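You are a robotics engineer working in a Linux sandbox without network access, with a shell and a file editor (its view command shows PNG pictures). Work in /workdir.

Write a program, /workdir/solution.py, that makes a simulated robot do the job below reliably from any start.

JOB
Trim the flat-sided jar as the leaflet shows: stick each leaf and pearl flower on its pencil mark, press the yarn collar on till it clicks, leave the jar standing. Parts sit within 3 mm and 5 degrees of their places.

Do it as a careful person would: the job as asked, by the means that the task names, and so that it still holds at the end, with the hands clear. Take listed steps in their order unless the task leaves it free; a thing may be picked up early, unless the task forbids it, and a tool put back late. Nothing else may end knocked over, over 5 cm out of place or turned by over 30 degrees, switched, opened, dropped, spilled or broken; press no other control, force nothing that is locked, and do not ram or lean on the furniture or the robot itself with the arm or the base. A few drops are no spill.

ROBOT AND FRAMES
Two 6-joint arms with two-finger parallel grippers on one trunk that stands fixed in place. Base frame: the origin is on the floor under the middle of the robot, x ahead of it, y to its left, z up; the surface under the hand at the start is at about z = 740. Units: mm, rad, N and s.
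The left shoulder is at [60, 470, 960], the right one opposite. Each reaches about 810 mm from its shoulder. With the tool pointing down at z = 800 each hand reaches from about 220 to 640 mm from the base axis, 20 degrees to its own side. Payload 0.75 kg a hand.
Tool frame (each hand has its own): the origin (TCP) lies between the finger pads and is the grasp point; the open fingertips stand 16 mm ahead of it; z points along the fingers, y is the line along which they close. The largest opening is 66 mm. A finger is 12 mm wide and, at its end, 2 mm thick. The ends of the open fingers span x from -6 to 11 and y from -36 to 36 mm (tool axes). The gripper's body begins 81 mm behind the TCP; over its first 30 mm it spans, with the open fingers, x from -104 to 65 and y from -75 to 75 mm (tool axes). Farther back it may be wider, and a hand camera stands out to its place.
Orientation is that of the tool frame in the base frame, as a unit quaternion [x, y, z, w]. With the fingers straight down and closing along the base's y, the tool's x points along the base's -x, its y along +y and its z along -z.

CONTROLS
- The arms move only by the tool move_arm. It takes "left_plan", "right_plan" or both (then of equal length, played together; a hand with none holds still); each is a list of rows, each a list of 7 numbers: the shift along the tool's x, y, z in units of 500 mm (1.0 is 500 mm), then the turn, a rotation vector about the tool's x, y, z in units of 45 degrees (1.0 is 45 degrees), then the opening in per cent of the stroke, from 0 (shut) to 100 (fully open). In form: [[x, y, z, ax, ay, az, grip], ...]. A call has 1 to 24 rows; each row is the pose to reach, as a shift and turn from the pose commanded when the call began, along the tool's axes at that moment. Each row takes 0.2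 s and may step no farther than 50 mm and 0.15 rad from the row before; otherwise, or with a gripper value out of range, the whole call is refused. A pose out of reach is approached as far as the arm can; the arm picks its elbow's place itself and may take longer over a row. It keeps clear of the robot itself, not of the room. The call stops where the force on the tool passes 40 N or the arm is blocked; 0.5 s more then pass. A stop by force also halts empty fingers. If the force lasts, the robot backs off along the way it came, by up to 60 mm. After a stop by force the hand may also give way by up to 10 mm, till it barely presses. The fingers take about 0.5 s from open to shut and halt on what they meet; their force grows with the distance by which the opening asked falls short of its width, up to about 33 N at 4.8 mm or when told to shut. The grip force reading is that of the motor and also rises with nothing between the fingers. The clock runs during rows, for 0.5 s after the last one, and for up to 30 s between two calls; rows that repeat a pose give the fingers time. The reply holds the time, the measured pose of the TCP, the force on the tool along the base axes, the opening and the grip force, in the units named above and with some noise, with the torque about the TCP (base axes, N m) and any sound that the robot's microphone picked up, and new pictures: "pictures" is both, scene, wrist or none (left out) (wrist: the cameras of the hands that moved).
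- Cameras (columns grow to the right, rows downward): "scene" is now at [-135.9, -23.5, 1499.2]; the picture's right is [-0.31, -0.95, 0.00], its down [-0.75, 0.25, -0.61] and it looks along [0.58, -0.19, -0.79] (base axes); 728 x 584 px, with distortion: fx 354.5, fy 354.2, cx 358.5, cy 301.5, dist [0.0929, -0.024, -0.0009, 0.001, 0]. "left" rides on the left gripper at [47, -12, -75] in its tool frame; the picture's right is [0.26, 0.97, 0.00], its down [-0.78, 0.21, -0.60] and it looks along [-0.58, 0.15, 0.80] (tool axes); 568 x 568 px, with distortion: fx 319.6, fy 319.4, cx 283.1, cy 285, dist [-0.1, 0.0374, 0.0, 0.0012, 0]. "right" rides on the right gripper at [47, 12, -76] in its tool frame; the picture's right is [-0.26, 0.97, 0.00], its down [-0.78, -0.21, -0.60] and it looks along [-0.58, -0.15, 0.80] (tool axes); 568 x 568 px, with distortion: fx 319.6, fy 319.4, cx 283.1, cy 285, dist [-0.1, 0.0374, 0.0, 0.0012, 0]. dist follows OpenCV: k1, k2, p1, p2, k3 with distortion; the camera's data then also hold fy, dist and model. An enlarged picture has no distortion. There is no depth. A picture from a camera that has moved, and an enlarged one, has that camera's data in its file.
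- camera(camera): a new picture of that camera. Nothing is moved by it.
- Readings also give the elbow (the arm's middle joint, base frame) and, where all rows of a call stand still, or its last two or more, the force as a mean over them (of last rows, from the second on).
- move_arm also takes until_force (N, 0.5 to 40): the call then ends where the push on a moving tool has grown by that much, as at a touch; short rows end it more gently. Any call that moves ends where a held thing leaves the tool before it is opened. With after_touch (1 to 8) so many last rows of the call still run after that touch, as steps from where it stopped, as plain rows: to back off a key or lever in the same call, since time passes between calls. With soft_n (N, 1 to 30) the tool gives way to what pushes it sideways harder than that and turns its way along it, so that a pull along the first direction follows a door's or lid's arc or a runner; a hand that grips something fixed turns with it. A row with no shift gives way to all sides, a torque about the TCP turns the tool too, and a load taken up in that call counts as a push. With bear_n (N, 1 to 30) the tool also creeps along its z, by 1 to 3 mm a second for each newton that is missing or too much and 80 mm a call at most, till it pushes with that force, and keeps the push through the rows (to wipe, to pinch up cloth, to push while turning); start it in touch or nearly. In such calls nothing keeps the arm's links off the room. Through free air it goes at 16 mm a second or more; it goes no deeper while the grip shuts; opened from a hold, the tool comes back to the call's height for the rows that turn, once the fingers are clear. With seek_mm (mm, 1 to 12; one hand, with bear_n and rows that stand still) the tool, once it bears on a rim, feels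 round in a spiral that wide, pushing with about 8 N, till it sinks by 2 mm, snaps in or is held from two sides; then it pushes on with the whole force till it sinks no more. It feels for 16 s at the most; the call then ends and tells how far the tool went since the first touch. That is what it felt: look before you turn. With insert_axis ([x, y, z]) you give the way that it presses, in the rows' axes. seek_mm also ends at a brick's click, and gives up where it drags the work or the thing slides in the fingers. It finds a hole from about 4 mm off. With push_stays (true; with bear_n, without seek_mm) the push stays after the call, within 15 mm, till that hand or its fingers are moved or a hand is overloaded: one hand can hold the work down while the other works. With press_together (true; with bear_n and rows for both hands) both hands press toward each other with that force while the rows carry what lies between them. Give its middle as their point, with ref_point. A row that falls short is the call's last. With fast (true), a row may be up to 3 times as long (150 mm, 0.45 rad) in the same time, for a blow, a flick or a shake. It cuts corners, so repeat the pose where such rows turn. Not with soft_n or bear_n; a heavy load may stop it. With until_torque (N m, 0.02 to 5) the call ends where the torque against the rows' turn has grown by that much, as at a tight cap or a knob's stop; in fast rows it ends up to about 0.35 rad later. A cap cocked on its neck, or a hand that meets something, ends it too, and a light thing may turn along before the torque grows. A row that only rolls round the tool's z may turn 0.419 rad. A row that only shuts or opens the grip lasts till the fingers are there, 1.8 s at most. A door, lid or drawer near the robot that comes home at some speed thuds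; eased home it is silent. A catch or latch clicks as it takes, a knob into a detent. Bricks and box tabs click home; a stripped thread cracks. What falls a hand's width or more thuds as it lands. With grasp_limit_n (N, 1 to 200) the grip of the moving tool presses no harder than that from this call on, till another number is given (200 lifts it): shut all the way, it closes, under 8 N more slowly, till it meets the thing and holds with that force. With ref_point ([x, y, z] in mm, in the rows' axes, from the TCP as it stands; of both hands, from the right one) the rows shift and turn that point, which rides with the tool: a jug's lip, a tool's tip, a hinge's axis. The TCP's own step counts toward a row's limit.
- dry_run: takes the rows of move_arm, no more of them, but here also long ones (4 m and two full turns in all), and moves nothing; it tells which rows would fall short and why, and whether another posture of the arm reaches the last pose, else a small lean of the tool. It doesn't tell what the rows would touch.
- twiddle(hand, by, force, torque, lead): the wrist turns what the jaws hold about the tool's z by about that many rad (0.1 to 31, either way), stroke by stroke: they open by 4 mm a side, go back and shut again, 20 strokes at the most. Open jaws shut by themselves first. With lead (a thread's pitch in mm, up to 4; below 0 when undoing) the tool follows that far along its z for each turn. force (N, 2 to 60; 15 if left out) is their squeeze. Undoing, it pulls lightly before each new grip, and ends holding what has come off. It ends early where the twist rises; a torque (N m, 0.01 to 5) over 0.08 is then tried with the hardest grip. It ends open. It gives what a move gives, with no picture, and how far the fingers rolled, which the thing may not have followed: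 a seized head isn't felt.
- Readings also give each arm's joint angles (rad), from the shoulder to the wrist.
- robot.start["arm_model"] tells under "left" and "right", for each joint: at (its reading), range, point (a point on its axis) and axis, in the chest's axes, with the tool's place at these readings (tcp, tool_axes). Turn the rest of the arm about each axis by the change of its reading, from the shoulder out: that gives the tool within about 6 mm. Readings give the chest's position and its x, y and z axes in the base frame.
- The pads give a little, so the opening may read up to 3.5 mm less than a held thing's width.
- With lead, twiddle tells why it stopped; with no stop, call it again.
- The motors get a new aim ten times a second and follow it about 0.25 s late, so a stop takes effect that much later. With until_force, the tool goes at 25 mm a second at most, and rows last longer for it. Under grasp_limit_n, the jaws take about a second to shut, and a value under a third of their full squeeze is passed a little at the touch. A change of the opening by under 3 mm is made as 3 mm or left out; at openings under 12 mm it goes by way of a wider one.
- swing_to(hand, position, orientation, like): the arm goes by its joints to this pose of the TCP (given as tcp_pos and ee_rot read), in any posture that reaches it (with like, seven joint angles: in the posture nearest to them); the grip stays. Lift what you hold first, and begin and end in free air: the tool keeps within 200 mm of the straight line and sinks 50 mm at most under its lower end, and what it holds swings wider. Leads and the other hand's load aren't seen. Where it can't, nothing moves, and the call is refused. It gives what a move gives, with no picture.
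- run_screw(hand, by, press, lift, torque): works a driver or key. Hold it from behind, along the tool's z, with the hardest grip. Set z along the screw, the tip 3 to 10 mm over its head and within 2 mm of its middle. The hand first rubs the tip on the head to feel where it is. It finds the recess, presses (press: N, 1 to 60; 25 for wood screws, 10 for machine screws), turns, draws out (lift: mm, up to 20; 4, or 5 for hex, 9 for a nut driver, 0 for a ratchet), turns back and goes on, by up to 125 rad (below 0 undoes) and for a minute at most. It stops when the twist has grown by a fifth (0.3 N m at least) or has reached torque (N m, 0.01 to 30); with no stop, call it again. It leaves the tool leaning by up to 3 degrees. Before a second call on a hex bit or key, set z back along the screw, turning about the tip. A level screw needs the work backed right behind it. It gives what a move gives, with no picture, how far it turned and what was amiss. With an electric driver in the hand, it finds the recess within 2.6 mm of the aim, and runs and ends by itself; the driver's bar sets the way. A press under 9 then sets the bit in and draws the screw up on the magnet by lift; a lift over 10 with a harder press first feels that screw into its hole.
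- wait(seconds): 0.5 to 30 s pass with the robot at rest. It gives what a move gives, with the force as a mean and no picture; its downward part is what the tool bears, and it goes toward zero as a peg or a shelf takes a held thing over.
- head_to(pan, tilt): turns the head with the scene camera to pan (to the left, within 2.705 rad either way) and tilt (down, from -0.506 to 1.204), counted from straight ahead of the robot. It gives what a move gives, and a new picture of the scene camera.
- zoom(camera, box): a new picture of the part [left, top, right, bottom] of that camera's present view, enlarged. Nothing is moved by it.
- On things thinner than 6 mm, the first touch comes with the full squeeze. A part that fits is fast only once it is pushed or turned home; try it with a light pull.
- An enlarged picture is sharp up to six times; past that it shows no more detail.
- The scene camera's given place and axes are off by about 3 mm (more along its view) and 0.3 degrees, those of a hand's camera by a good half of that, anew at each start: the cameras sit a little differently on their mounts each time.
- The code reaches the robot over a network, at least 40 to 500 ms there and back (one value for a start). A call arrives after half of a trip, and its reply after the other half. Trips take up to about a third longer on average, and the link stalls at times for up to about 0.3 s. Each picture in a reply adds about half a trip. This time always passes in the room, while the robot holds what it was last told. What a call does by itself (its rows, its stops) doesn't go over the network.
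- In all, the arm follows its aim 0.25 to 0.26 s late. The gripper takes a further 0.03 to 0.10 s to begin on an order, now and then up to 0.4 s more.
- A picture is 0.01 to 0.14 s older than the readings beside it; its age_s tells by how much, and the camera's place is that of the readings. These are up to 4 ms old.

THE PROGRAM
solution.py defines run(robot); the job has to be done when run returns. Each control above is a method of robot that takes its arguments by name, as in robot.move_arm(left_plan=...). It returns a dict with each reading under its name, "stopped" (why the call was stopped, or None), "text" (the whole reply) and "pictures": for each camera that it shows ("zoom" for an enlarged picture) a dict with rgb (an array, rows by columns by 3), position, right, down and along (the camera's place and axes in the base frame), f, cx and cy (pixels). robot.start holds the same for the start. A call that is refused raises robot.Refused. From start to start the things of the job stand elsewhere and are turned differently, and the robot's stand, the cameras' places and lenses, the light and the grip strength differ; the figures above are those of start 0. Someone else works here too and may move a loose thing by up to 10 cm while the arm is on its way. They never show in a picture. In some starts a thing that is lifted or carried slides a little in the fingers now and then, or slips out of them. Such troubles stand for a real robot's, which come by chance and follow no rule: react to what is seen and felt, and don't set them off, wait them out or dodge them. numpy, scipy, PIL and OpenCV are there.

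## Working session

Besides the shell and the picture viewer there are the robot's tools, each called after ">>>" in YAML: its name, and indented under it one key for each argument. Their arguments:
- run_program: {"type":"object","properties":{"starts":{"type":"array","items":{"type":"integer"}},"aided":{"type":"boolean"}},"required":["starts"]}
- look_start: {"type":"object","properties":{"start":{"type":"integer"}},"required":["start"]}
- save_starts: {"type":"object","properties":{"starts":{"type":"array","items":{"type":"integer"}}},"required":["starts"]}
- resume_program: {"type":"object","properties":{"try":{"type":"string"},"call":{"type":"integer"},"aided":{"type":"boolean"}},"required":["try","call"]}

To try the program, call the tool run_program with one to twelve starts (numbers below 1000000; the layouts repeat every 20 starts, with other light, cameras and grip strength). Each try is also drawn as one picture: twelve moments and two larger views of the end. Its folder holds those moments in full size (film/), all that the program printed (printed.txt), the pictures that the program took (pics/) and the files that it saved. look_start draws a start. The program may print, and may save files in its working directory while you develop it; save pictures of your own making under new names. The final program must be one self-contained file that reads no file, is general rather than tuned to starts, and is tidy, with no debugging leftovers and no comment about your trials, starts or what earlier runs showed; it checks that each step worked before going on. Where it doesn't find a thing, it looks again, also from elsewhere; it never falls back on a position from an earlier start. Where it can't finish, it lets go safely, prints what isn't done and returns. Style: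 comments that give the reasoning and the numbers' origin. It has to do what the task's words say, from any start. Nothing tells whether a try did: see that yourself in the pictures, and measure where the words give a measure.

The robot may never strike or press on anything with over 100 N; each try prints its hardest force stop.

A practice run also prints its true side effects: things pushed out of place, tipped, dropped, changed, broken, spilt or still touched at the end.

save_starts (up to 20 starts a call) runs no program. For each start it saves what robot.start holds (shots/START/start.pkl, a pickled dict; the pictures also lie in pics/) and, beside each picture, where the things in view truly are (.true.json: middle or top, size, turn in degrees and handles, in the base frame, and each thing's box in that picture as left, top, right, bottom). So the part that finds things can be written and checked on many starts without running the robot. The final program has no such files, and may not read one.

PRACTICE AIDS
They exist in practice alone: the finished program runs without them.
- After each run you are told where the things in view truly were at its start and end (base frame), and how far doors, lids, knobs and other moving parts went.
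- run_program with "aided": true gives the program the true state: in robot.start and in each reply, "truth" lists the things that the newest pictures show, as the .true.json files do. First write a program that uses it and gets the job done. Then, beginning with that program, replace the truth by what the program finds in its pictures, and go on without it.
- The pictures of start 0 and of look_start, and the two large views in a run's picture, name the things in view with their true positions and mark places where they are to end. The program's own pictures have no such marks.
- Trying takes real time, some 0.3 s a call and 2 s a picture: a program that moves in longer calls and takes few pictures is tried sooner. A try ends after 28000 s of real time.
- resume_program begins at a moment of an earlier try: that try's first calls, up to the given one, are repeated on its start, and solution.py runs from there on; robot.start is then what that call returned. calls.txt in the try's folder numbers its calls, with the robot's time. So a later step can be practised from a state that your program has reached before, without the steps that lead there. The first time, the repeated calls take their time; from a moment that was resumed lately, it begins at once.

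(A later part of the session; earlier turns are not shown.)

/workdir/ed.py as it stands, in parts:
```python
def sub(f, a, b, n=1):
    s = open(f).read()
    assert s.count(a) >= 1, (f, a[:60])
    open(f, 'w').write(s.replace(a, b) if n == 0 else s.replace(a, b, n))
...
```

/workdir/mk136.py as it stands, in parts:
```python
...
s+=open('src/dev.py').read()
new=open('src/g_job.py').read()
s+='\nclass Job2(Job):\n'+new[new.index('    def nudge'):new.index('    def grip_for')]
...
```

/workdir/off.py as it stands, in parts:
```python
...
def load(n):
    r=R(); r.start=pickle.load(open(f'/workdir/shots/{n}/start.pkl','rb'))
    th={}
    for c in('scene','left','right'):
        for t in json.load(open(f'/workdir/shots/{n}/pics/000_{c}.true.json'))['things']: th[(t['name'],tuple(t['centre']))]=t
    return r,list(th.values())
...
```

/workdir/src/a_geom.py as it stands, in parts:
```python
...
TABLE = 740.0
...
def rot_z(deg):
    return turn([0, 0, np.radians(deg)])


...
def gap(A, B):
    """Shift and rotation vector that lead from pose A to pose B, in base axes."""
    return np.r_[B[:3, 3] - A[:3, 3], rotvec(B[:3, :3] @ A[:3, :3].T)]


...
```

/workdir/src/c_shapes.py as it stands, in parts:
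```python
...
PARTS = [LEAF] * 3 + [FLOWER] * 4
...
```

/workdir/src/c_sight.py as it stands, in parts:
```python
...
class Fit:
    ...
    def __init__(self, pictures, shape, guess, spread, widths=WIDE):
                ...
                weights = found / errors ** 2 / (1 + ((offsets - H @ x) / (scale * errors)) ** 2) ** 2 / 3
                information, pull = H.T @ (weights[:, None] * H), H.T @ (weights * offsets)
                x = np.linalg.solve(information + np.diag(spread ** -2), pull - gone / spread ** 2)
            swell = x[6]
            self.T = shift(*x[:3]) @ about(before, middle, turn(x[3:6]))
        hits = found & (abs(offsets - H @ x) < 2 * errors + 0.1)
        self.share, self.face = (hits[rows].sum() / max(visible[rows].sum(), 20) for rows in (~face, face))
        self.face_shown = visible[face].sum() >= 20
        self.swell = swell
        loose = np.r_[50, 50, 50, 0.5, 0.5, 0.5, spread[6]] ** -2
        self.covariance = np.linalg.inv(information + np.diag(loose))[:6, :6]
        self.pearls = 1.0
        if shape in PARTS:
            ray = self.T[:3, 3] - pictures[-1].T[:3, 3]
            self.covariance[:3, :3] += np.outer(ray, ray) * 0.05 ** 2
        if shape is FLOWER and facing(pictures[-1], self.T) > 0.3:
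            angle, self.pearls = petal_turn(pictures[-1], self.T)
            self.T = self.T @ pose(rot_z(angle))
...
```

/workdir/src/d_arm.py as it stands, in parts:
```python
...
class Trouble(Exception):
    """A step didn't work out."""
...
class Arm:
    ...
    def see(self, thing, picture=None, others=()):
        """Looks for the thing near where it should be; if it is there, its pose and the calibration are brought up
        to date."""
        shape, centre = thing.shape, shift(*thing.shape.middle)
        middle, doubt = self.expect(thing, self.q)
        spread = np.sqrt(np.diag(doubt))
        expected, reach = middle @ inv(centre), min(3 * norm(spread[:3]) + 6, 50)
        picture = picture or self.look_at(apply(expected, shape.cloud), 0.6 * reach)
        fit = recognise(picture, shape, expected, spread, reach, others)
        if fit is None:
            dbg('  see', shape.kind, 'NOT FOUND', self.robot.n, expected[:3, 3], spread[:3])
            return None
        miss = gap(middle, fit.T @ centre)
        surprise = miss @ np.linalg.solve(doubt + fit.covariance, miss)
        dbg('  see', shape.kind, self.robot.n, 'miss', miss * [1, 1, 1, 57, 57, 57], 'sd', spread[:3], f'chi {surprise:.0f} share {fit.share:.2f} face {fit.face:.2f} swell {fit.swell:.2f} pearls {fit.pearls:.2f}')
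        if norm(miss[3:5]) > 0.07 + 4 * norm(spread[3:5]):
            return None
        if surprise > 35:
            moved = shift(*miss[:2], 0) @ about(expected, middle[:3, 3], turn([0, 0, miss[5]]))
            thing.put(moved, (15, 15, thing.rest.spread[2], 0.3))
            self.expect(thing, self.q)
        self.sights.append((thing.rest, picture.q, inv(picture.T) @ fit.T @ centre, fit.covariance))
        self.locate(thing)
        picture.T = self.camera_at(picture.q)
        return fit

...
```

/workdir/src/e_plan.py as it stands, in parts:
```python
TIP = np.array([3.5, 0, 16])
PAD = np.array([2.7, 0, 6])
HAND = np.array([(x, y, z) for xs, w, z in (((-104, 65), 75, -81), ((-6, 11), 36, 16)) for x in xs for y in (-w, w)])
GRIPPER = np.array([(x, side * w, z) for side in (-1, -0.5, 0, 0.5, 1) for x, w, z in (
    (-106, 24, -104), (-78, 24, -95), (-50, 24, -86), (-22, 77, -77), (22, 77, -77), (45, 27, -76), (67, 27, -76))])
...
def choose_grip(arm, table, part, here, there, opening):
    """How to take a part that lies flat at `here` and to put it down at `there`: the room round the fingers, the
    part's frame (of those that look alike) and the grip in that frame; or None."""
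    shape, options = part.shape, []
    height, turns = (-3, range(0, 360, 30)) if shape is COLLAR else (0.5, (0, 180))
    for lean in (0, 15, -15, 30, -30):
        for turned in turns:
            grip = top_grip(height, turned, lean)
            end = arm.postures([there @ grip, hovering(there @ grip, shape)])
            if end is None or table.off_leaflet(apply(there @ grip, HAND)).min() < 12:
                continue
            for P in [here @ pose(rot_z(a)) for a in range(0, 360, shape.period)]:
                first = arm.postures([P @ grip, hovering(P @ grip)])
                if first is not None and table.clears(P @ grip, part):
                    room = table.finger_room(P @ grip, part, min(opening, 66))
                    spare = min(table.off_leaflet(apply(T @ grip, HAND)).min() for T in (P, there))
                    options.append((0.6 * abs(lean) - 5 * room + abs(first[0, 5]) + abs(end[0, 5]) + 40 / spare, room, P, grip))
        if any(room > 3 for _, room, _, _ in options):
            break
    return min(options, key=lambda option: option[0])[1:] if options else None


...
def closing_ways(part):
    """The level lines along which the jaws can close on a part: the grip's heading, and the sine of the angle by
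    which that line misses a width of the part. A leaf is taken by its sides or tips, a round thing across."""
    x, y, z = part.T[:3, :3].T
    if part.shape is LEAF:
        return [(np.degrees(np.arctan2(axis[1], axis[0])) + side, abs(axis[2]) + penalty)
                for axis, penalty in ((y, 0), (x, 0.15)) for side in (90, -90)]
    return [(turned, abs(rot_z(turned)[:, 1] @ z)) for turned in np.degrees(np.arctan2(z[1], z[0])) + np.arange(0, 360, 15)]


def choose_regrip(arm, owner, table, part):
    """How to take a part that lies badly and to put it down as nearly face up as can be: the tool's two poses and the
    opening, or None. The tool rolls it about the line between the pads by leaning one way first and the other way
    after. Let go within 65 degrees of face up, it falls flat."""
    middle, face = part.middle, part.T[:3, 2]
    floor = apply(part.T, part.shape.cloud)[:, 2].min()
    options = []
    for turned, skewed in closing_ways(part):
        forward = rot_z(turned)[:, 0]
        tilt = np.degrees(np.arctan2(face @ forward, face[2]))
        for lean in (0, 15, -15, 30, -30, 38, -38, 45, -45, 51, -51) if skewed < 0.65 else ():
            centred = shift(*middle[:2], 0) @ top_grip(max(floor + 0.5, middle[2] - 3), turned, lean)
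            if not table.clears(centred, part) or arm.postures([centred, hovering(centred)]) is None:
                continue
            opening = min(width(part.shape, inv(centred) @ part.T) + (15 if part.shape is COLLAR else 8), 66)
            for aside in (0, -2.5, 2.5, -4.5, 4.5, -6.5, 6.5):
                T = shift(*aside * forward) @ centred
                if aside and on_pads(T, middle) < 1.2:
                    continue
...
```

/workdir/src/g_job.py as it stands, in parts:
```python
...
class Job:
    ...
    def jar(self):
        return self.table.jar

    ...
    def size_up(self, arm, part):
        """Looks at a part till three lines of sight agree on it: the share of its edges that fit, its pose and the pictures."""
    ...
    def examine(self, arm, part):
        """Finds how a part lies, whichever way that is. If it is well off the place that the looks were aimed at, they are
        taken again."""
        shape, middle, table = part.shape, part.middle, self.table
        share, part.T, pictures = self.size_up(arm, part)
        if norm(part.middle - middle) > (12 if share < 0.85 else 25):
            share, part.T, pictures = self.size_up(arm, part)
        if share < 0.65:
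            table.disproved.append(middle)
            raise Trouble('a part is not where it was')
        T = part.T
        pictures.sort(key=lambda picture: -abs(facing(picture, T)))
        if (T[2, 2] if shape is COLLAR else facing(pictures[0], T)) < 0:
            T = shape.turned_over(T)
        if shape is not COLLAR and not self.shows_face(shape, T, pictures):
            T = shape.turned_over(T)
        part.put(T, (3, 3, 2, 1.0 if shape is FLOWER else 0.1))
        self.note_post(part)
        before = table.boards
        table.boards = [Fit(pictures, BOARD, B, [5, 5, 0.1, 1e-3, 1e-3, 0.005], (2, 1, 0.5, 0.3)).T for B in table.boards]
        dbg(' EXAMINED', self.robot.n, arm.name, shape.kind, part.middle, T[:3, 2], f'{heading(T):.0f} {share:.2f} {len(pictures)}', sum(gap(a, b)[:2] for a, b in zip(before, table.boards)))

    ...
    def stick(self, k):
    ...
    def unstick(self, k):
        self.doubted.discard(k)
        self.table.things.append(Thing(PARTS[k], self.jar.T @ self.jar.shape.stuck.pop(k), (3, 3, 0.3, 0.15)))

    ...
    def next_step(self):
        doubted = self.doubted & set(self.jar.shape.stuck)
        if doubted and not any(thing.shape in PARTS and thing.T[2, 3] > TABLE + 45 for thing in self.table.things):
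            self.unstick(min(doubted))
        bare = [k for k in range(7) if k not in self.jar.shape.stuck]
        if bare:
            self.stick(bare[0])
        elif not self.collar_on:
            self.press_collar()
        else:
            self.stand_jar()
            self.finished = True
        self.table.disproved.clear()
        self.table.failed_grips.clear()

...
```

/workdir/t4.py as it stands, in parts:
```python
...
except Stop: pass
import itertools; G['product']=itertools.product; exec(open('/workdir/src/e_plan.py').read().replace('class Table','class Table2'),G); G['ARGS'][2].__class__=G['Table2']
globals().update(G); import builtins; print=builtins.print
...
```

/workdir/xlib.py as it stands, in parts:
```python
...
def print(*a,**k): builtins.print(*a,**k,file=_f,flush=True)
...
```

```bash
cd /workdir; ls start0 start0/pics shots | head -50
```

```text
shots:
0
1
10
11
12
13
14
15
16
17
18
19
2
3
4
5
6
7
8
9

start0:
pics

start0/pics:
000_left.json
000_left.png
000_right.json
000_right.png
000_scene.json
000_scene.png
```

View /workdir/start0/pics/000_scene.png

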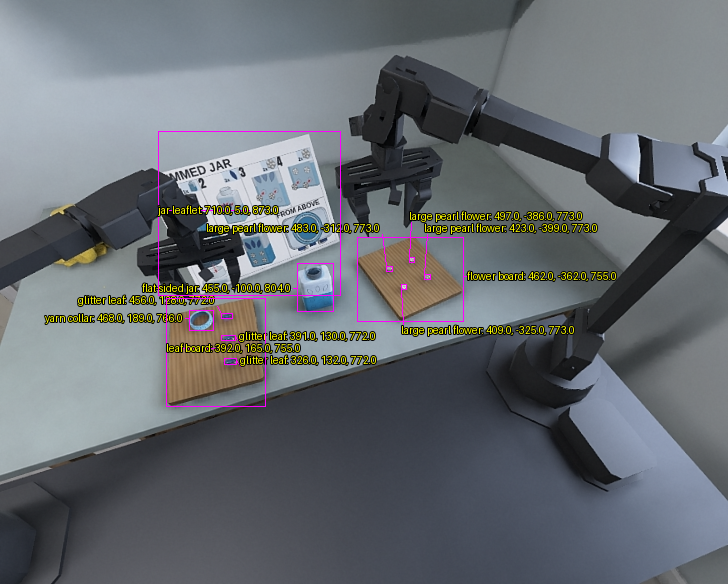

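```bash
cd /workdir && cat > /tmp/e.py <<'EOF'
from ed import *
g='src/g_job.py'; e='src/e_plan.py'
sub(g, """        shape, middle, table = part.shape, part.middle, self.table
        share, part.T, pictures = self.size_up(arm, part)
""", """        shape, middle, table = part.shape, part.middle, self.table
        table.disproved.append(middle)
        share, part.T, pictures = self.size_up(arm, part)
""")
sub(g, """            table.disproved.append(middle)
            raise Trouble('a part is not where it was')
        T = part.T
""", """            raise Trouble('a part is not where it was')
        table.disproved.pop()
        T = part.T
""")
sub(g, """        before = table.boards
""", "")
sub(g, """, sum(gap(a, b)[:2] for a, b in zip(before, table.boards)))""", ")")
sub(g, """        doubted = self.doubted & set(self.jar.shape.stuck)
        if doubted and not any(thing.shape in PARTS and thing.T[2, 3] > TABLE + 45 for thing in self.table.things):
            self.unstick(min(doubted))
        bare = [k for k in range(7) if k not in self.jar.shape.stuck]
        if bare:
            self.stick(bare[0])
""", """        stuck = self.jar.shape.stuck
        on_jar = any(thing.shape in PARTS and thing.T[2, 3] > TABLE + 45 for thing in self.table.things)
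        due = [k for k in range(len(PARTS)) if k not in stuck or (k in self.doubted and not on_jar)]
        if due:
            if due[0] in stuck:
                self.unstick(due[0])
            self.stick(due[0])
""")
sub(e, """        return [(np.degrees(np.arctan2(axis[1], axis[0])) + side, abs(axis[2]) + penalty)
                for axis, penalty in ((y, 0), (x, 0.15)) for side in (90, -90)]
    return [(turned, abs(rot_z(turned)[:, 1] @ z)) for turned in np.degrees(np.arctan2(z[1], z[0])) + np.arange(0, 360, 15)]
""", """        return [(np.degrees(np.arctan2(axis[1], axis[0])) + side, abs(axis[2]) + penalty, leans)
                for axis, penalty, leans in ((y, 0, LEANS), (x, 0.15, LEANS[:5])) for side in (90, -90)]
    headings = np.degrees(np.arctan2(z[1], z[0])) + np.arange(0, 360, 15)
    return [(turned, abs(rot_z(turned)[:, 1] @ z), LEANS) for turned in headings]
""")
sub(e, "    for turned, skewed in closing_ways(part):", "    for turned, skewed, leans in closing_ways(part):")
sub(e, "for lean in (0, 15, -15, 30, -30, 38, -38, 45, -45, 51, -51) if skewed", "for lean in leans if skewed")
sub(e, "PAD = np.array([2.7, 0, 6])\n", "PAD = np.array([2.7, 0, 6])\nLEANS = (0, 15, -15, 30, -30, 38, -38, 45, -45, 51, -51)\n")
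sub(e, "    for lean in (0, 15, -15, 30, -30):\n        for turned in turns:", "    for lean in LEANS[:5]:\n        for turned in turns:")
sub('src/c_sight.py', "        self.swell = swell\n", "")
sub('src/d_arm.py', " swell {fit.swell:.2f}", "")
EOF
PYTHONPATH=.:$PYTHONPATH python3 /tmp/e.py; cat mock.py | head -120; echo ------; cat mock3.py | head -80
```

```text
# kinematic mock: perfect sight, to find reach problems.  python3 mock.py [layouts] 
from off import *
import re,traceback,off
LAG*=0; GIVE*=0; DRIFT*=0
def layout(n):
    txt=open('/workdir/starts.txt').read().split('--- ')[1+n]; out=[]
    for l in txt.split('\n')[1:]:
        m=re.match(r'\s+(.*?) \[(.*?)\] \[(.*?)\] (\S+) (\S+)',l)
        if m: out.append((m[1],np.array(eval(m[2])),float(m[4]),float(m[5])))
    return out
class World:
    Refused=RuntimeError
    def __init__(s,n,rng=None):
        r,_=load(n); s.start=r.start; s.n=0; L=layout(n); s.log=[]
        s.k={a:Arm(r,a) for a in('left','right')}; s.cmd={a:s.k[a].fk(s.k[a].q)[0] for a in s.k}; s.open={a:66 for a in s.k}; s.held={}
        s.things=[]; s.boards=[]; s.leaflet=(np.array([2000,0,873.]),-90)
        for name,c,yaw,tilt in L:
            if 'jar' in name and 'leaflet' not in name: s.jar=Thing(Jar(),standing(c[0],c[1],yaw),[1]*4)
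            elif 'board' in name: s.boards.append(pose(rot_z(yaw),(c[0],c[1],740)))
            elif 'leaflet' in name: s.leaflet=(c,yaw)
            elif 'collar' in name: s.things.append(Thing(COLLAR,pose(rot_z(yaw)@rot_y(tilt),c),[1]*4))
            elif 'leaf' in name: s.things.append(Thing(LEAF,pose(rot_z(yaw),(c[0],c[1],770)),[1]*4))
            elif 'flower' in name: s.things.append(Thing(FLOWER,pose(rot_z(yaw),(c[0],c[1],770)),[1]*4))
        s.boards.sort(key=lambda B:-B[1,3])
        for shape,B,P in((LEAF,s.boards[0],[(35.3,-65),(35.3,0),(35.3,65)]),(FLOWER,s.boards[1],[(-45.6,-45.8),(29.4,-45.8),(-45.6,29.2),(29.4,29.2)])):
            for p in P:
                T=B@shift(*p,30)
                if not any(t.shape is shape and norm(t.T[:3,3]-T[:3,3])<25 for t in s.things): s.things.append(Thing(shape,T,[1]*4)); s.log.append('added')
        s.boards.sort(key=lambda B:-B[1,3]); s.pic=Picture(r.start['pictures']['scene']); s.far=0
    def reply(s,**k):
        r=dict(stopped=None,text='',clock=s.n,**k)
        for a,A in s.k.items():
            T=A.fk(A.q)[0]; r.update({a+'_ee_rot':Rotation.from_matrix(T[:3,:3]).as_quat(),a+'_tcp_pos':T[:3,3],a+'_joint angles':np.insert(A.q,2,0),a+'_grip_width':s.open[a],a+'_ft_force':[0,0,15]})
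        return r
    def swing_to(s,hand,position,orientation,like):
        s.k[hand].q=np.array(like)[JOINTS]; s.cmd[hand]=s.k[hand].fk(s.k[hand].q)[0]; return s.reply()
    def move_arm(s,left_plan=None,right_plan=None,**o):
        s.n+=1; a='left' if left_plan else 'right'; rows=left_plan or right_plan; A=s.k[a]; C=s.cmd[a]; text=''
        for row in rows:
            T=C@pose(turn(np.array(row[3:6])*np.pi/4),np.array(row[:3])*500); lim=A.limits; A.limits=lim+[-.03,.03]; q=A.ik(T,A.q); A.limits=lim
            if q is None or (apply(T,BODY)<[186,np.inf,830]).all(1).any(): text='out of reach'; s.log.append(('short',a,T[:3,3].round(),q is None)); break
            A.q=q; s.cmd[a]=T; s.watch(a,T)
        w=rows[-1][6]*.655; T=s.cmd[a]
        if a in s.held:
            t,h=s.held[a]
            if t is s.jar:
                for x in s.things:
                    if getattr(x,'on',0): x.T=T@h@inv(t.T)@x.T
            t.T=T@h
            if w>s.open[a]+1: del s.held[a]; s.release(t)
        elif w<1:
            for t in s.things+[s.jar]:
                if t.shape in PARTS and getattr(t,'on',0): continue
                p=apply(inv(T),apply(t.T,NECK if t is s.jar else t.shape.middle))
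                if abs(p[0]-3)<12 and abs(p[1])<s.open[a]/2 and -8<p[2]<17.5 and s.open[a]>5: s.held[a]=(t,inv(T)@t.T); s.open[a]=width(t.shape,inv(T)@t.T)-1; break
        if a not in s.held: s.open[a]=w
        r=s.reply(heard='snap'); r['text']=text; return r
    def release(s,t):
        if t is s.jar:
            z=t.T[:3,2]; s.jar.T=standing(*apply(t.T,NECK)[:2],heading(t.T)) if is_upright(t.T) else lying(*t.T[:2,3],heading(t.T))
        else:
            n=t.T[2,2]; low=apply(t.T,t.shape.cloud)[:,2].min(); s.log.append(('rel',round(n,2))) if n<.9 else 0
            if t.shape is COLLAR and low>830: return
            up=n>.33 or t.shape is COLLAR
            t.T=t.shape.posed(rot_z(heading(t.T) if n>.9 else np.random.uniform(0,360))@rot_x(0 if up else 180),t.middle)
            t.T=raised(t.T,LEVELS[abs(LEVELS-low).argmin()]-apply(t.T,t.shape.cloud)[:,2].min()); t.on=t.T[2,3]>785
    def watch(s,a,T):
        c,yaw=s.leaflet; P=apply(T,[(-104,0,-81),(-104,0,-111),(65,0,-81),(0,75,-81),(0,-75,-81),(0,36,16),(0,-36,16)])
        Q=apply(inv(pose(rot_z(yaw),c)),P); near=(abs(Q[:,0])<200)&(P[:,2]<1010)
        if near.any(): s.far=max(s.far,(150+Q[:,1]-(P[:,2]-873)*.45)[near].max())
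def patch(W):
    def true(thing):
        if thing.shape.__class__ is Jar: return W.jar
        return min((t for t in W.things if t.shape is thing.shape),key=lambda t:norm(t.T[:3,3]-thing.T[:3,3]))
    class F: face_shown=True; share=1; good=True; pearls=1
    class P:
        def hide(s,*a): pass
    def see(s,thing,picture=None,others=()):
        T=true(thing).T
        if norm(T[:3,3]-thing.T[:3,3])>40: return None
        if thing.shape in PARTS: T=T@pose(rot_z(thing.shape.period*round(wrap(heading(thing.T)-heading(T))/thing.shape.period)))
        thing.T=T; s.seen=getattr(s,'seen',0)+1; return F
    Arm.see=see; Arm.locate=lambda s,t:0; Arm.look_at=lambda s,*a:P(); Arm.find_mount=lambda s:setattr(s,'mount',s.mount.copy())
    Arm.doubt=lambda s,t,T:1.0 if getattr(s,'seen',0)>=3 else 2.5
    def rec(p,shape,T,*a): f=F(); f.T=T; return f
    off.__dict__['recognise']=rec; off.__dict__['glitter']=lambda *a:0; off.__dict__['Fit']=lambda p,sh,T,*a:rec(p,sh,T)
    def examine(s,arm,part):
        t=true(part); views=close_views(arm,s.table,part); W.views=getattr(W,'views',[])+[[round(np.degrees(np.arccos(((V@arm.mount)[2,3]-part.middle[2])/norm((V@arm.mount)[:3,3]-part.middle)))) for V in views]]
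        if len(views)<3: W.log.append(('views',arm.name,len(views)))
        if norm(t.middle-part.middle)>30 or len(views)<2: raise Trouble('not examined')
        for V in views[:3]: s.alone(arm).travel(V,s.over)
        part.put(t.T,[1]*4)
    def hover_over(s,arm,part,T):
        arm.travel(hovering(T),s.over+40)
        if norm(true(part).middle-part.middle)>6: raise Trouble('moved')
        return T
    Job.examine=examine; Job.hover_over=hover_over
    Scene.__init__=lambda s,r,p:setattr(s,'whole',W.pic); Scene.find_boards=lambda s:W.boards; Scene.find_leaflet=lambda s:pose(rot_z(W.leaflet[1]+90),(*W.leaflet[0][:2],740))@shift(-96,0,0)
    Scene.find_jar=lambda s,sh,l:(W.jar.T,True)
    Scene.find_loose=lambda s,tb,w:tb.things.extend([Thing(t.shape,t.T,[1]*4) for t in W.things if not (getattr(t,'on',0) and any(norm((tb.jar.T@T)[:3,3]-t.T[:3,3])<6 for T in tb.jar.shape.stuck.values()))])
def trial(n,change=None):
    W=World(n); patch(W); out=[]
    if change: change(W)
    off.__dict__.setdefault('cb0',choose_bed)
    def cb(*a):
        t=time.time(); J=off.cb0(*a); out.append(('bed %.0f,%.0f,%.0f %.0fs'%(*J[:2,3],heading(J),time.time()-t),)); return J
    off.choose_bed=cb
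    off.__dict__['dbg']=lambda *a,**k:out.append(a) if a[0] in('CARRY','TIP','TROUBLE',' REGRIP') else 0
    off.__dict__['print']=lambda *a,**k:0
    J=Job(W); J.left.bias*=0; J.right.bias*=0
    try: J.work()
    except Exception: out.append((traceback.format_exc()[-600:],))
    return W,J,out
def report(n,W,J,out,tag=''):
    builtins.print(n,tag,'OK' if not J.left_to_do() else 'FAIL',W.n,'leaflet %.0f'%(W.far-150),apply(W.jar.T,NECK)[:2].round(),round(heading(W.jar.T)),' '.join(a[0][0]+a[2][0]+str(a[3][:2].round()) if a[0]=='CARRY' else 'T'+a[3][0] if a[0]=='TIP' else 'R'+a[2][0]+a[3][4:] if a[0]==' REGRIP' else str(a[-1]) for a in out)[:400],W.log[:2],flush=True)
if __name__=='__main__':
    for n in [int(a) for a in sys.argv[1:]] or range(20): report(n,*trial(n))
------
# fallen parts: python3 mock3.py KINDS N [first]
from mock import *
class Done(Exception): pass
def faller(kind,rng):
    shape={'leaf':LEAF,'flower':FLOWER,'collar':COLLAR}[kind.split('-')[0]]; how=kind.split('-')[1]
    def change(W):
        orig=W.move_arm; W.moved=None; front=240 if W.jar.T[0,3]<460 else 290
        def move_arm(**k):
            r=orig(**k)
            for a,(t,h) in list(W.held.items()):
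                if t.shape is shape and W.moved is None:
                    start=t.middle
                    for _ in range(500):
                        p=start+(apply(W.jar.T,[0,60,0])-start)*rng.uniform(0,1)+rng.normal(size=3)*35
                        R=rot_z(rng.uniform(0,360))@{'down':rot_x(180),'up':np.eye(3),'edge':rot_x(90),'lean':rot_y(rng.uniform(20,60)+rng.integers(2)*100*(shape is not COLLAR))}[how]
                        T=shape.posed(R,p); ob=np.min([(abs(apply(inv(B),apply(T,shape.cloud))[:,:2])-[100,120]).max(-1) for B in W.boards],0)
                        if ob.min()<0<ob.max() or p[0]<front+shape.radius: continue
                        T=raised(T,(740 if ob.min()>0 else 758)-apply(T,shape.cloud)[:,2].min()); P=apply(T,shape.cloud)
                        if W.jar.shape.distance(W.jar.T,P).min()<0 or JAR_NECK.distance(W.jar.T,P).min()<0: continue
                        if any(x is not t and norm((x.middle-p)[:2])<x.shape.radius+shape.radius for x in W.things) or norm((p-start)[:2])<15: continue
                        break
                    t.T=T; del W.held[a]; W.open[a]=0; W.moved=t.middle.round().tolist(); r=W.reply(); r['stopped']='slipped'
            return r
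        W.move_arm=move_arm
    return change
kinds=sys.argv[1].split(','); N=int(sys.argv[2]); s0=int(sys.argv[3]) if len(sys.argv)>3 else 0
for kind in kinds:
    ok=0; regr=[]; t0=time.time()
    for i in range(s0,s0+N):
        W,J,out=trial(i%20,faller(kind,np.random.default_rng(i)))
        good=not J.left_to_do(); ok+=good; R=[a for a in out if a[0]==' REGRIP']; regr.append(''.join(a[2][0]+a[3][4:].replace(' to ','>')+';' for a in R))
        odd=[l for l in W.log if l!='added' and l[0]!='rel']
        if not good or odd or len(R)>2 or N==1: W.log=odd; report(i,W,J,out[3:],f'{kind} {W.moved}')
    builtins.print(kind,ok,'/',N,'%.0fs'%(time.time()-t0),' |'.join(regr),flush=True)
```

```bash
cd /workdir && head -12 off.py | cut -c1-200; (PYTHONPATH=.:$PYTHONPATH python3 mock.py > m1.txt 2>&1 &) ; (PYTHONPATH=.:$PYTHONPATH python3 mock3.py leaf-down,leaf-edge,flower-down,flower-lean,collar-lean 10 > m2.txt 2>&1 &); sleep 5; python3 -c "
import pickle
s=pickle.load(open('shots/0/start.pkl','rb')); m=s['arm_model']['left']
for k,v in m.items(): print(k,v)
"; ls runs/067_start142 runs/067_start142/pics | head -20
```

```text
import glob,sys,os
for f in sorted(glob.glob('/workdir/src/[a-w]_*.py')): exec(open(f).read())
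exec(open('/workdir/src/dev.py').read().replace("open('dbg.txt', 'w')","sys.stdout"))
import json,time
class R: pass
def load(n):
    r=R(); r.start=pickle.load(open(f'/workdir/shots/{n}/start.pkl','rb'))
    th={}
    for c in('scene','left','right'):
        for t in json.load(open(f'/workdir/shots/{n}/pics/000_{c}.true.json'))['things']: th[(t['name'],tuple(t['centre']))]=t
    return r,list(th.values())
def replies(d): return [r for n,k,r in records(glob.glob(f'/workdir/runs/{d}*')[0]) if r and r['pictures'] and n!='start']
at [0.9266, 0.38327, 0.0, 1.23534, 0.00157, 1.53921, 0.92293]
range [[-3.05433, 3.05433], [-1.81514, 1.22173], [0.0, 0.0], [0.03491, 3.10669], [-3.05433, 3.05433], [-1.8326, 2.19911], [-3.05433, 3.05433]]
point [[60.0, 470.0, -48.1], [60.0, 470.0, 0.0], [60.0, 470.0, 0.0], [160.6, 336.1, 256.0], [280.5, 176.4, 246.4], [340.5, 96.5, 241.6], [339.4, 97.8, 136.9]]
axis [[0.0, 0.0, -1.0], [0.7996, 0.6006, 0.0], [0.0, 0.0, 0.0], [0.7996, 0.6006, 0.0], [-0.5999, 0.7986, 0.0479], [0.7995, 0.6006, -0.0015], [0.011, -0.0122, 0.9999]]
slides [False, False, False, False, False, False, False]
tcp [338.4, 99.0, 41.9]
tool_axes [[-0.9999, 0.0027, 0.0102], [0.0028, 0.9999, 0.0121], [-0.0102, 0.0122, -0.9999]]
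runs/067_start142:
calls.txt
dbg.txt
film
film.png
pics
printed.txt
rec.pkl
solution.py

runs/067_start142/pics:
000_left.json
000_left.png
000_right.json
000_right.png
000_scene.json
000_scene.png
007_zoom.json
007_zoom.png
009_zoom.json
```

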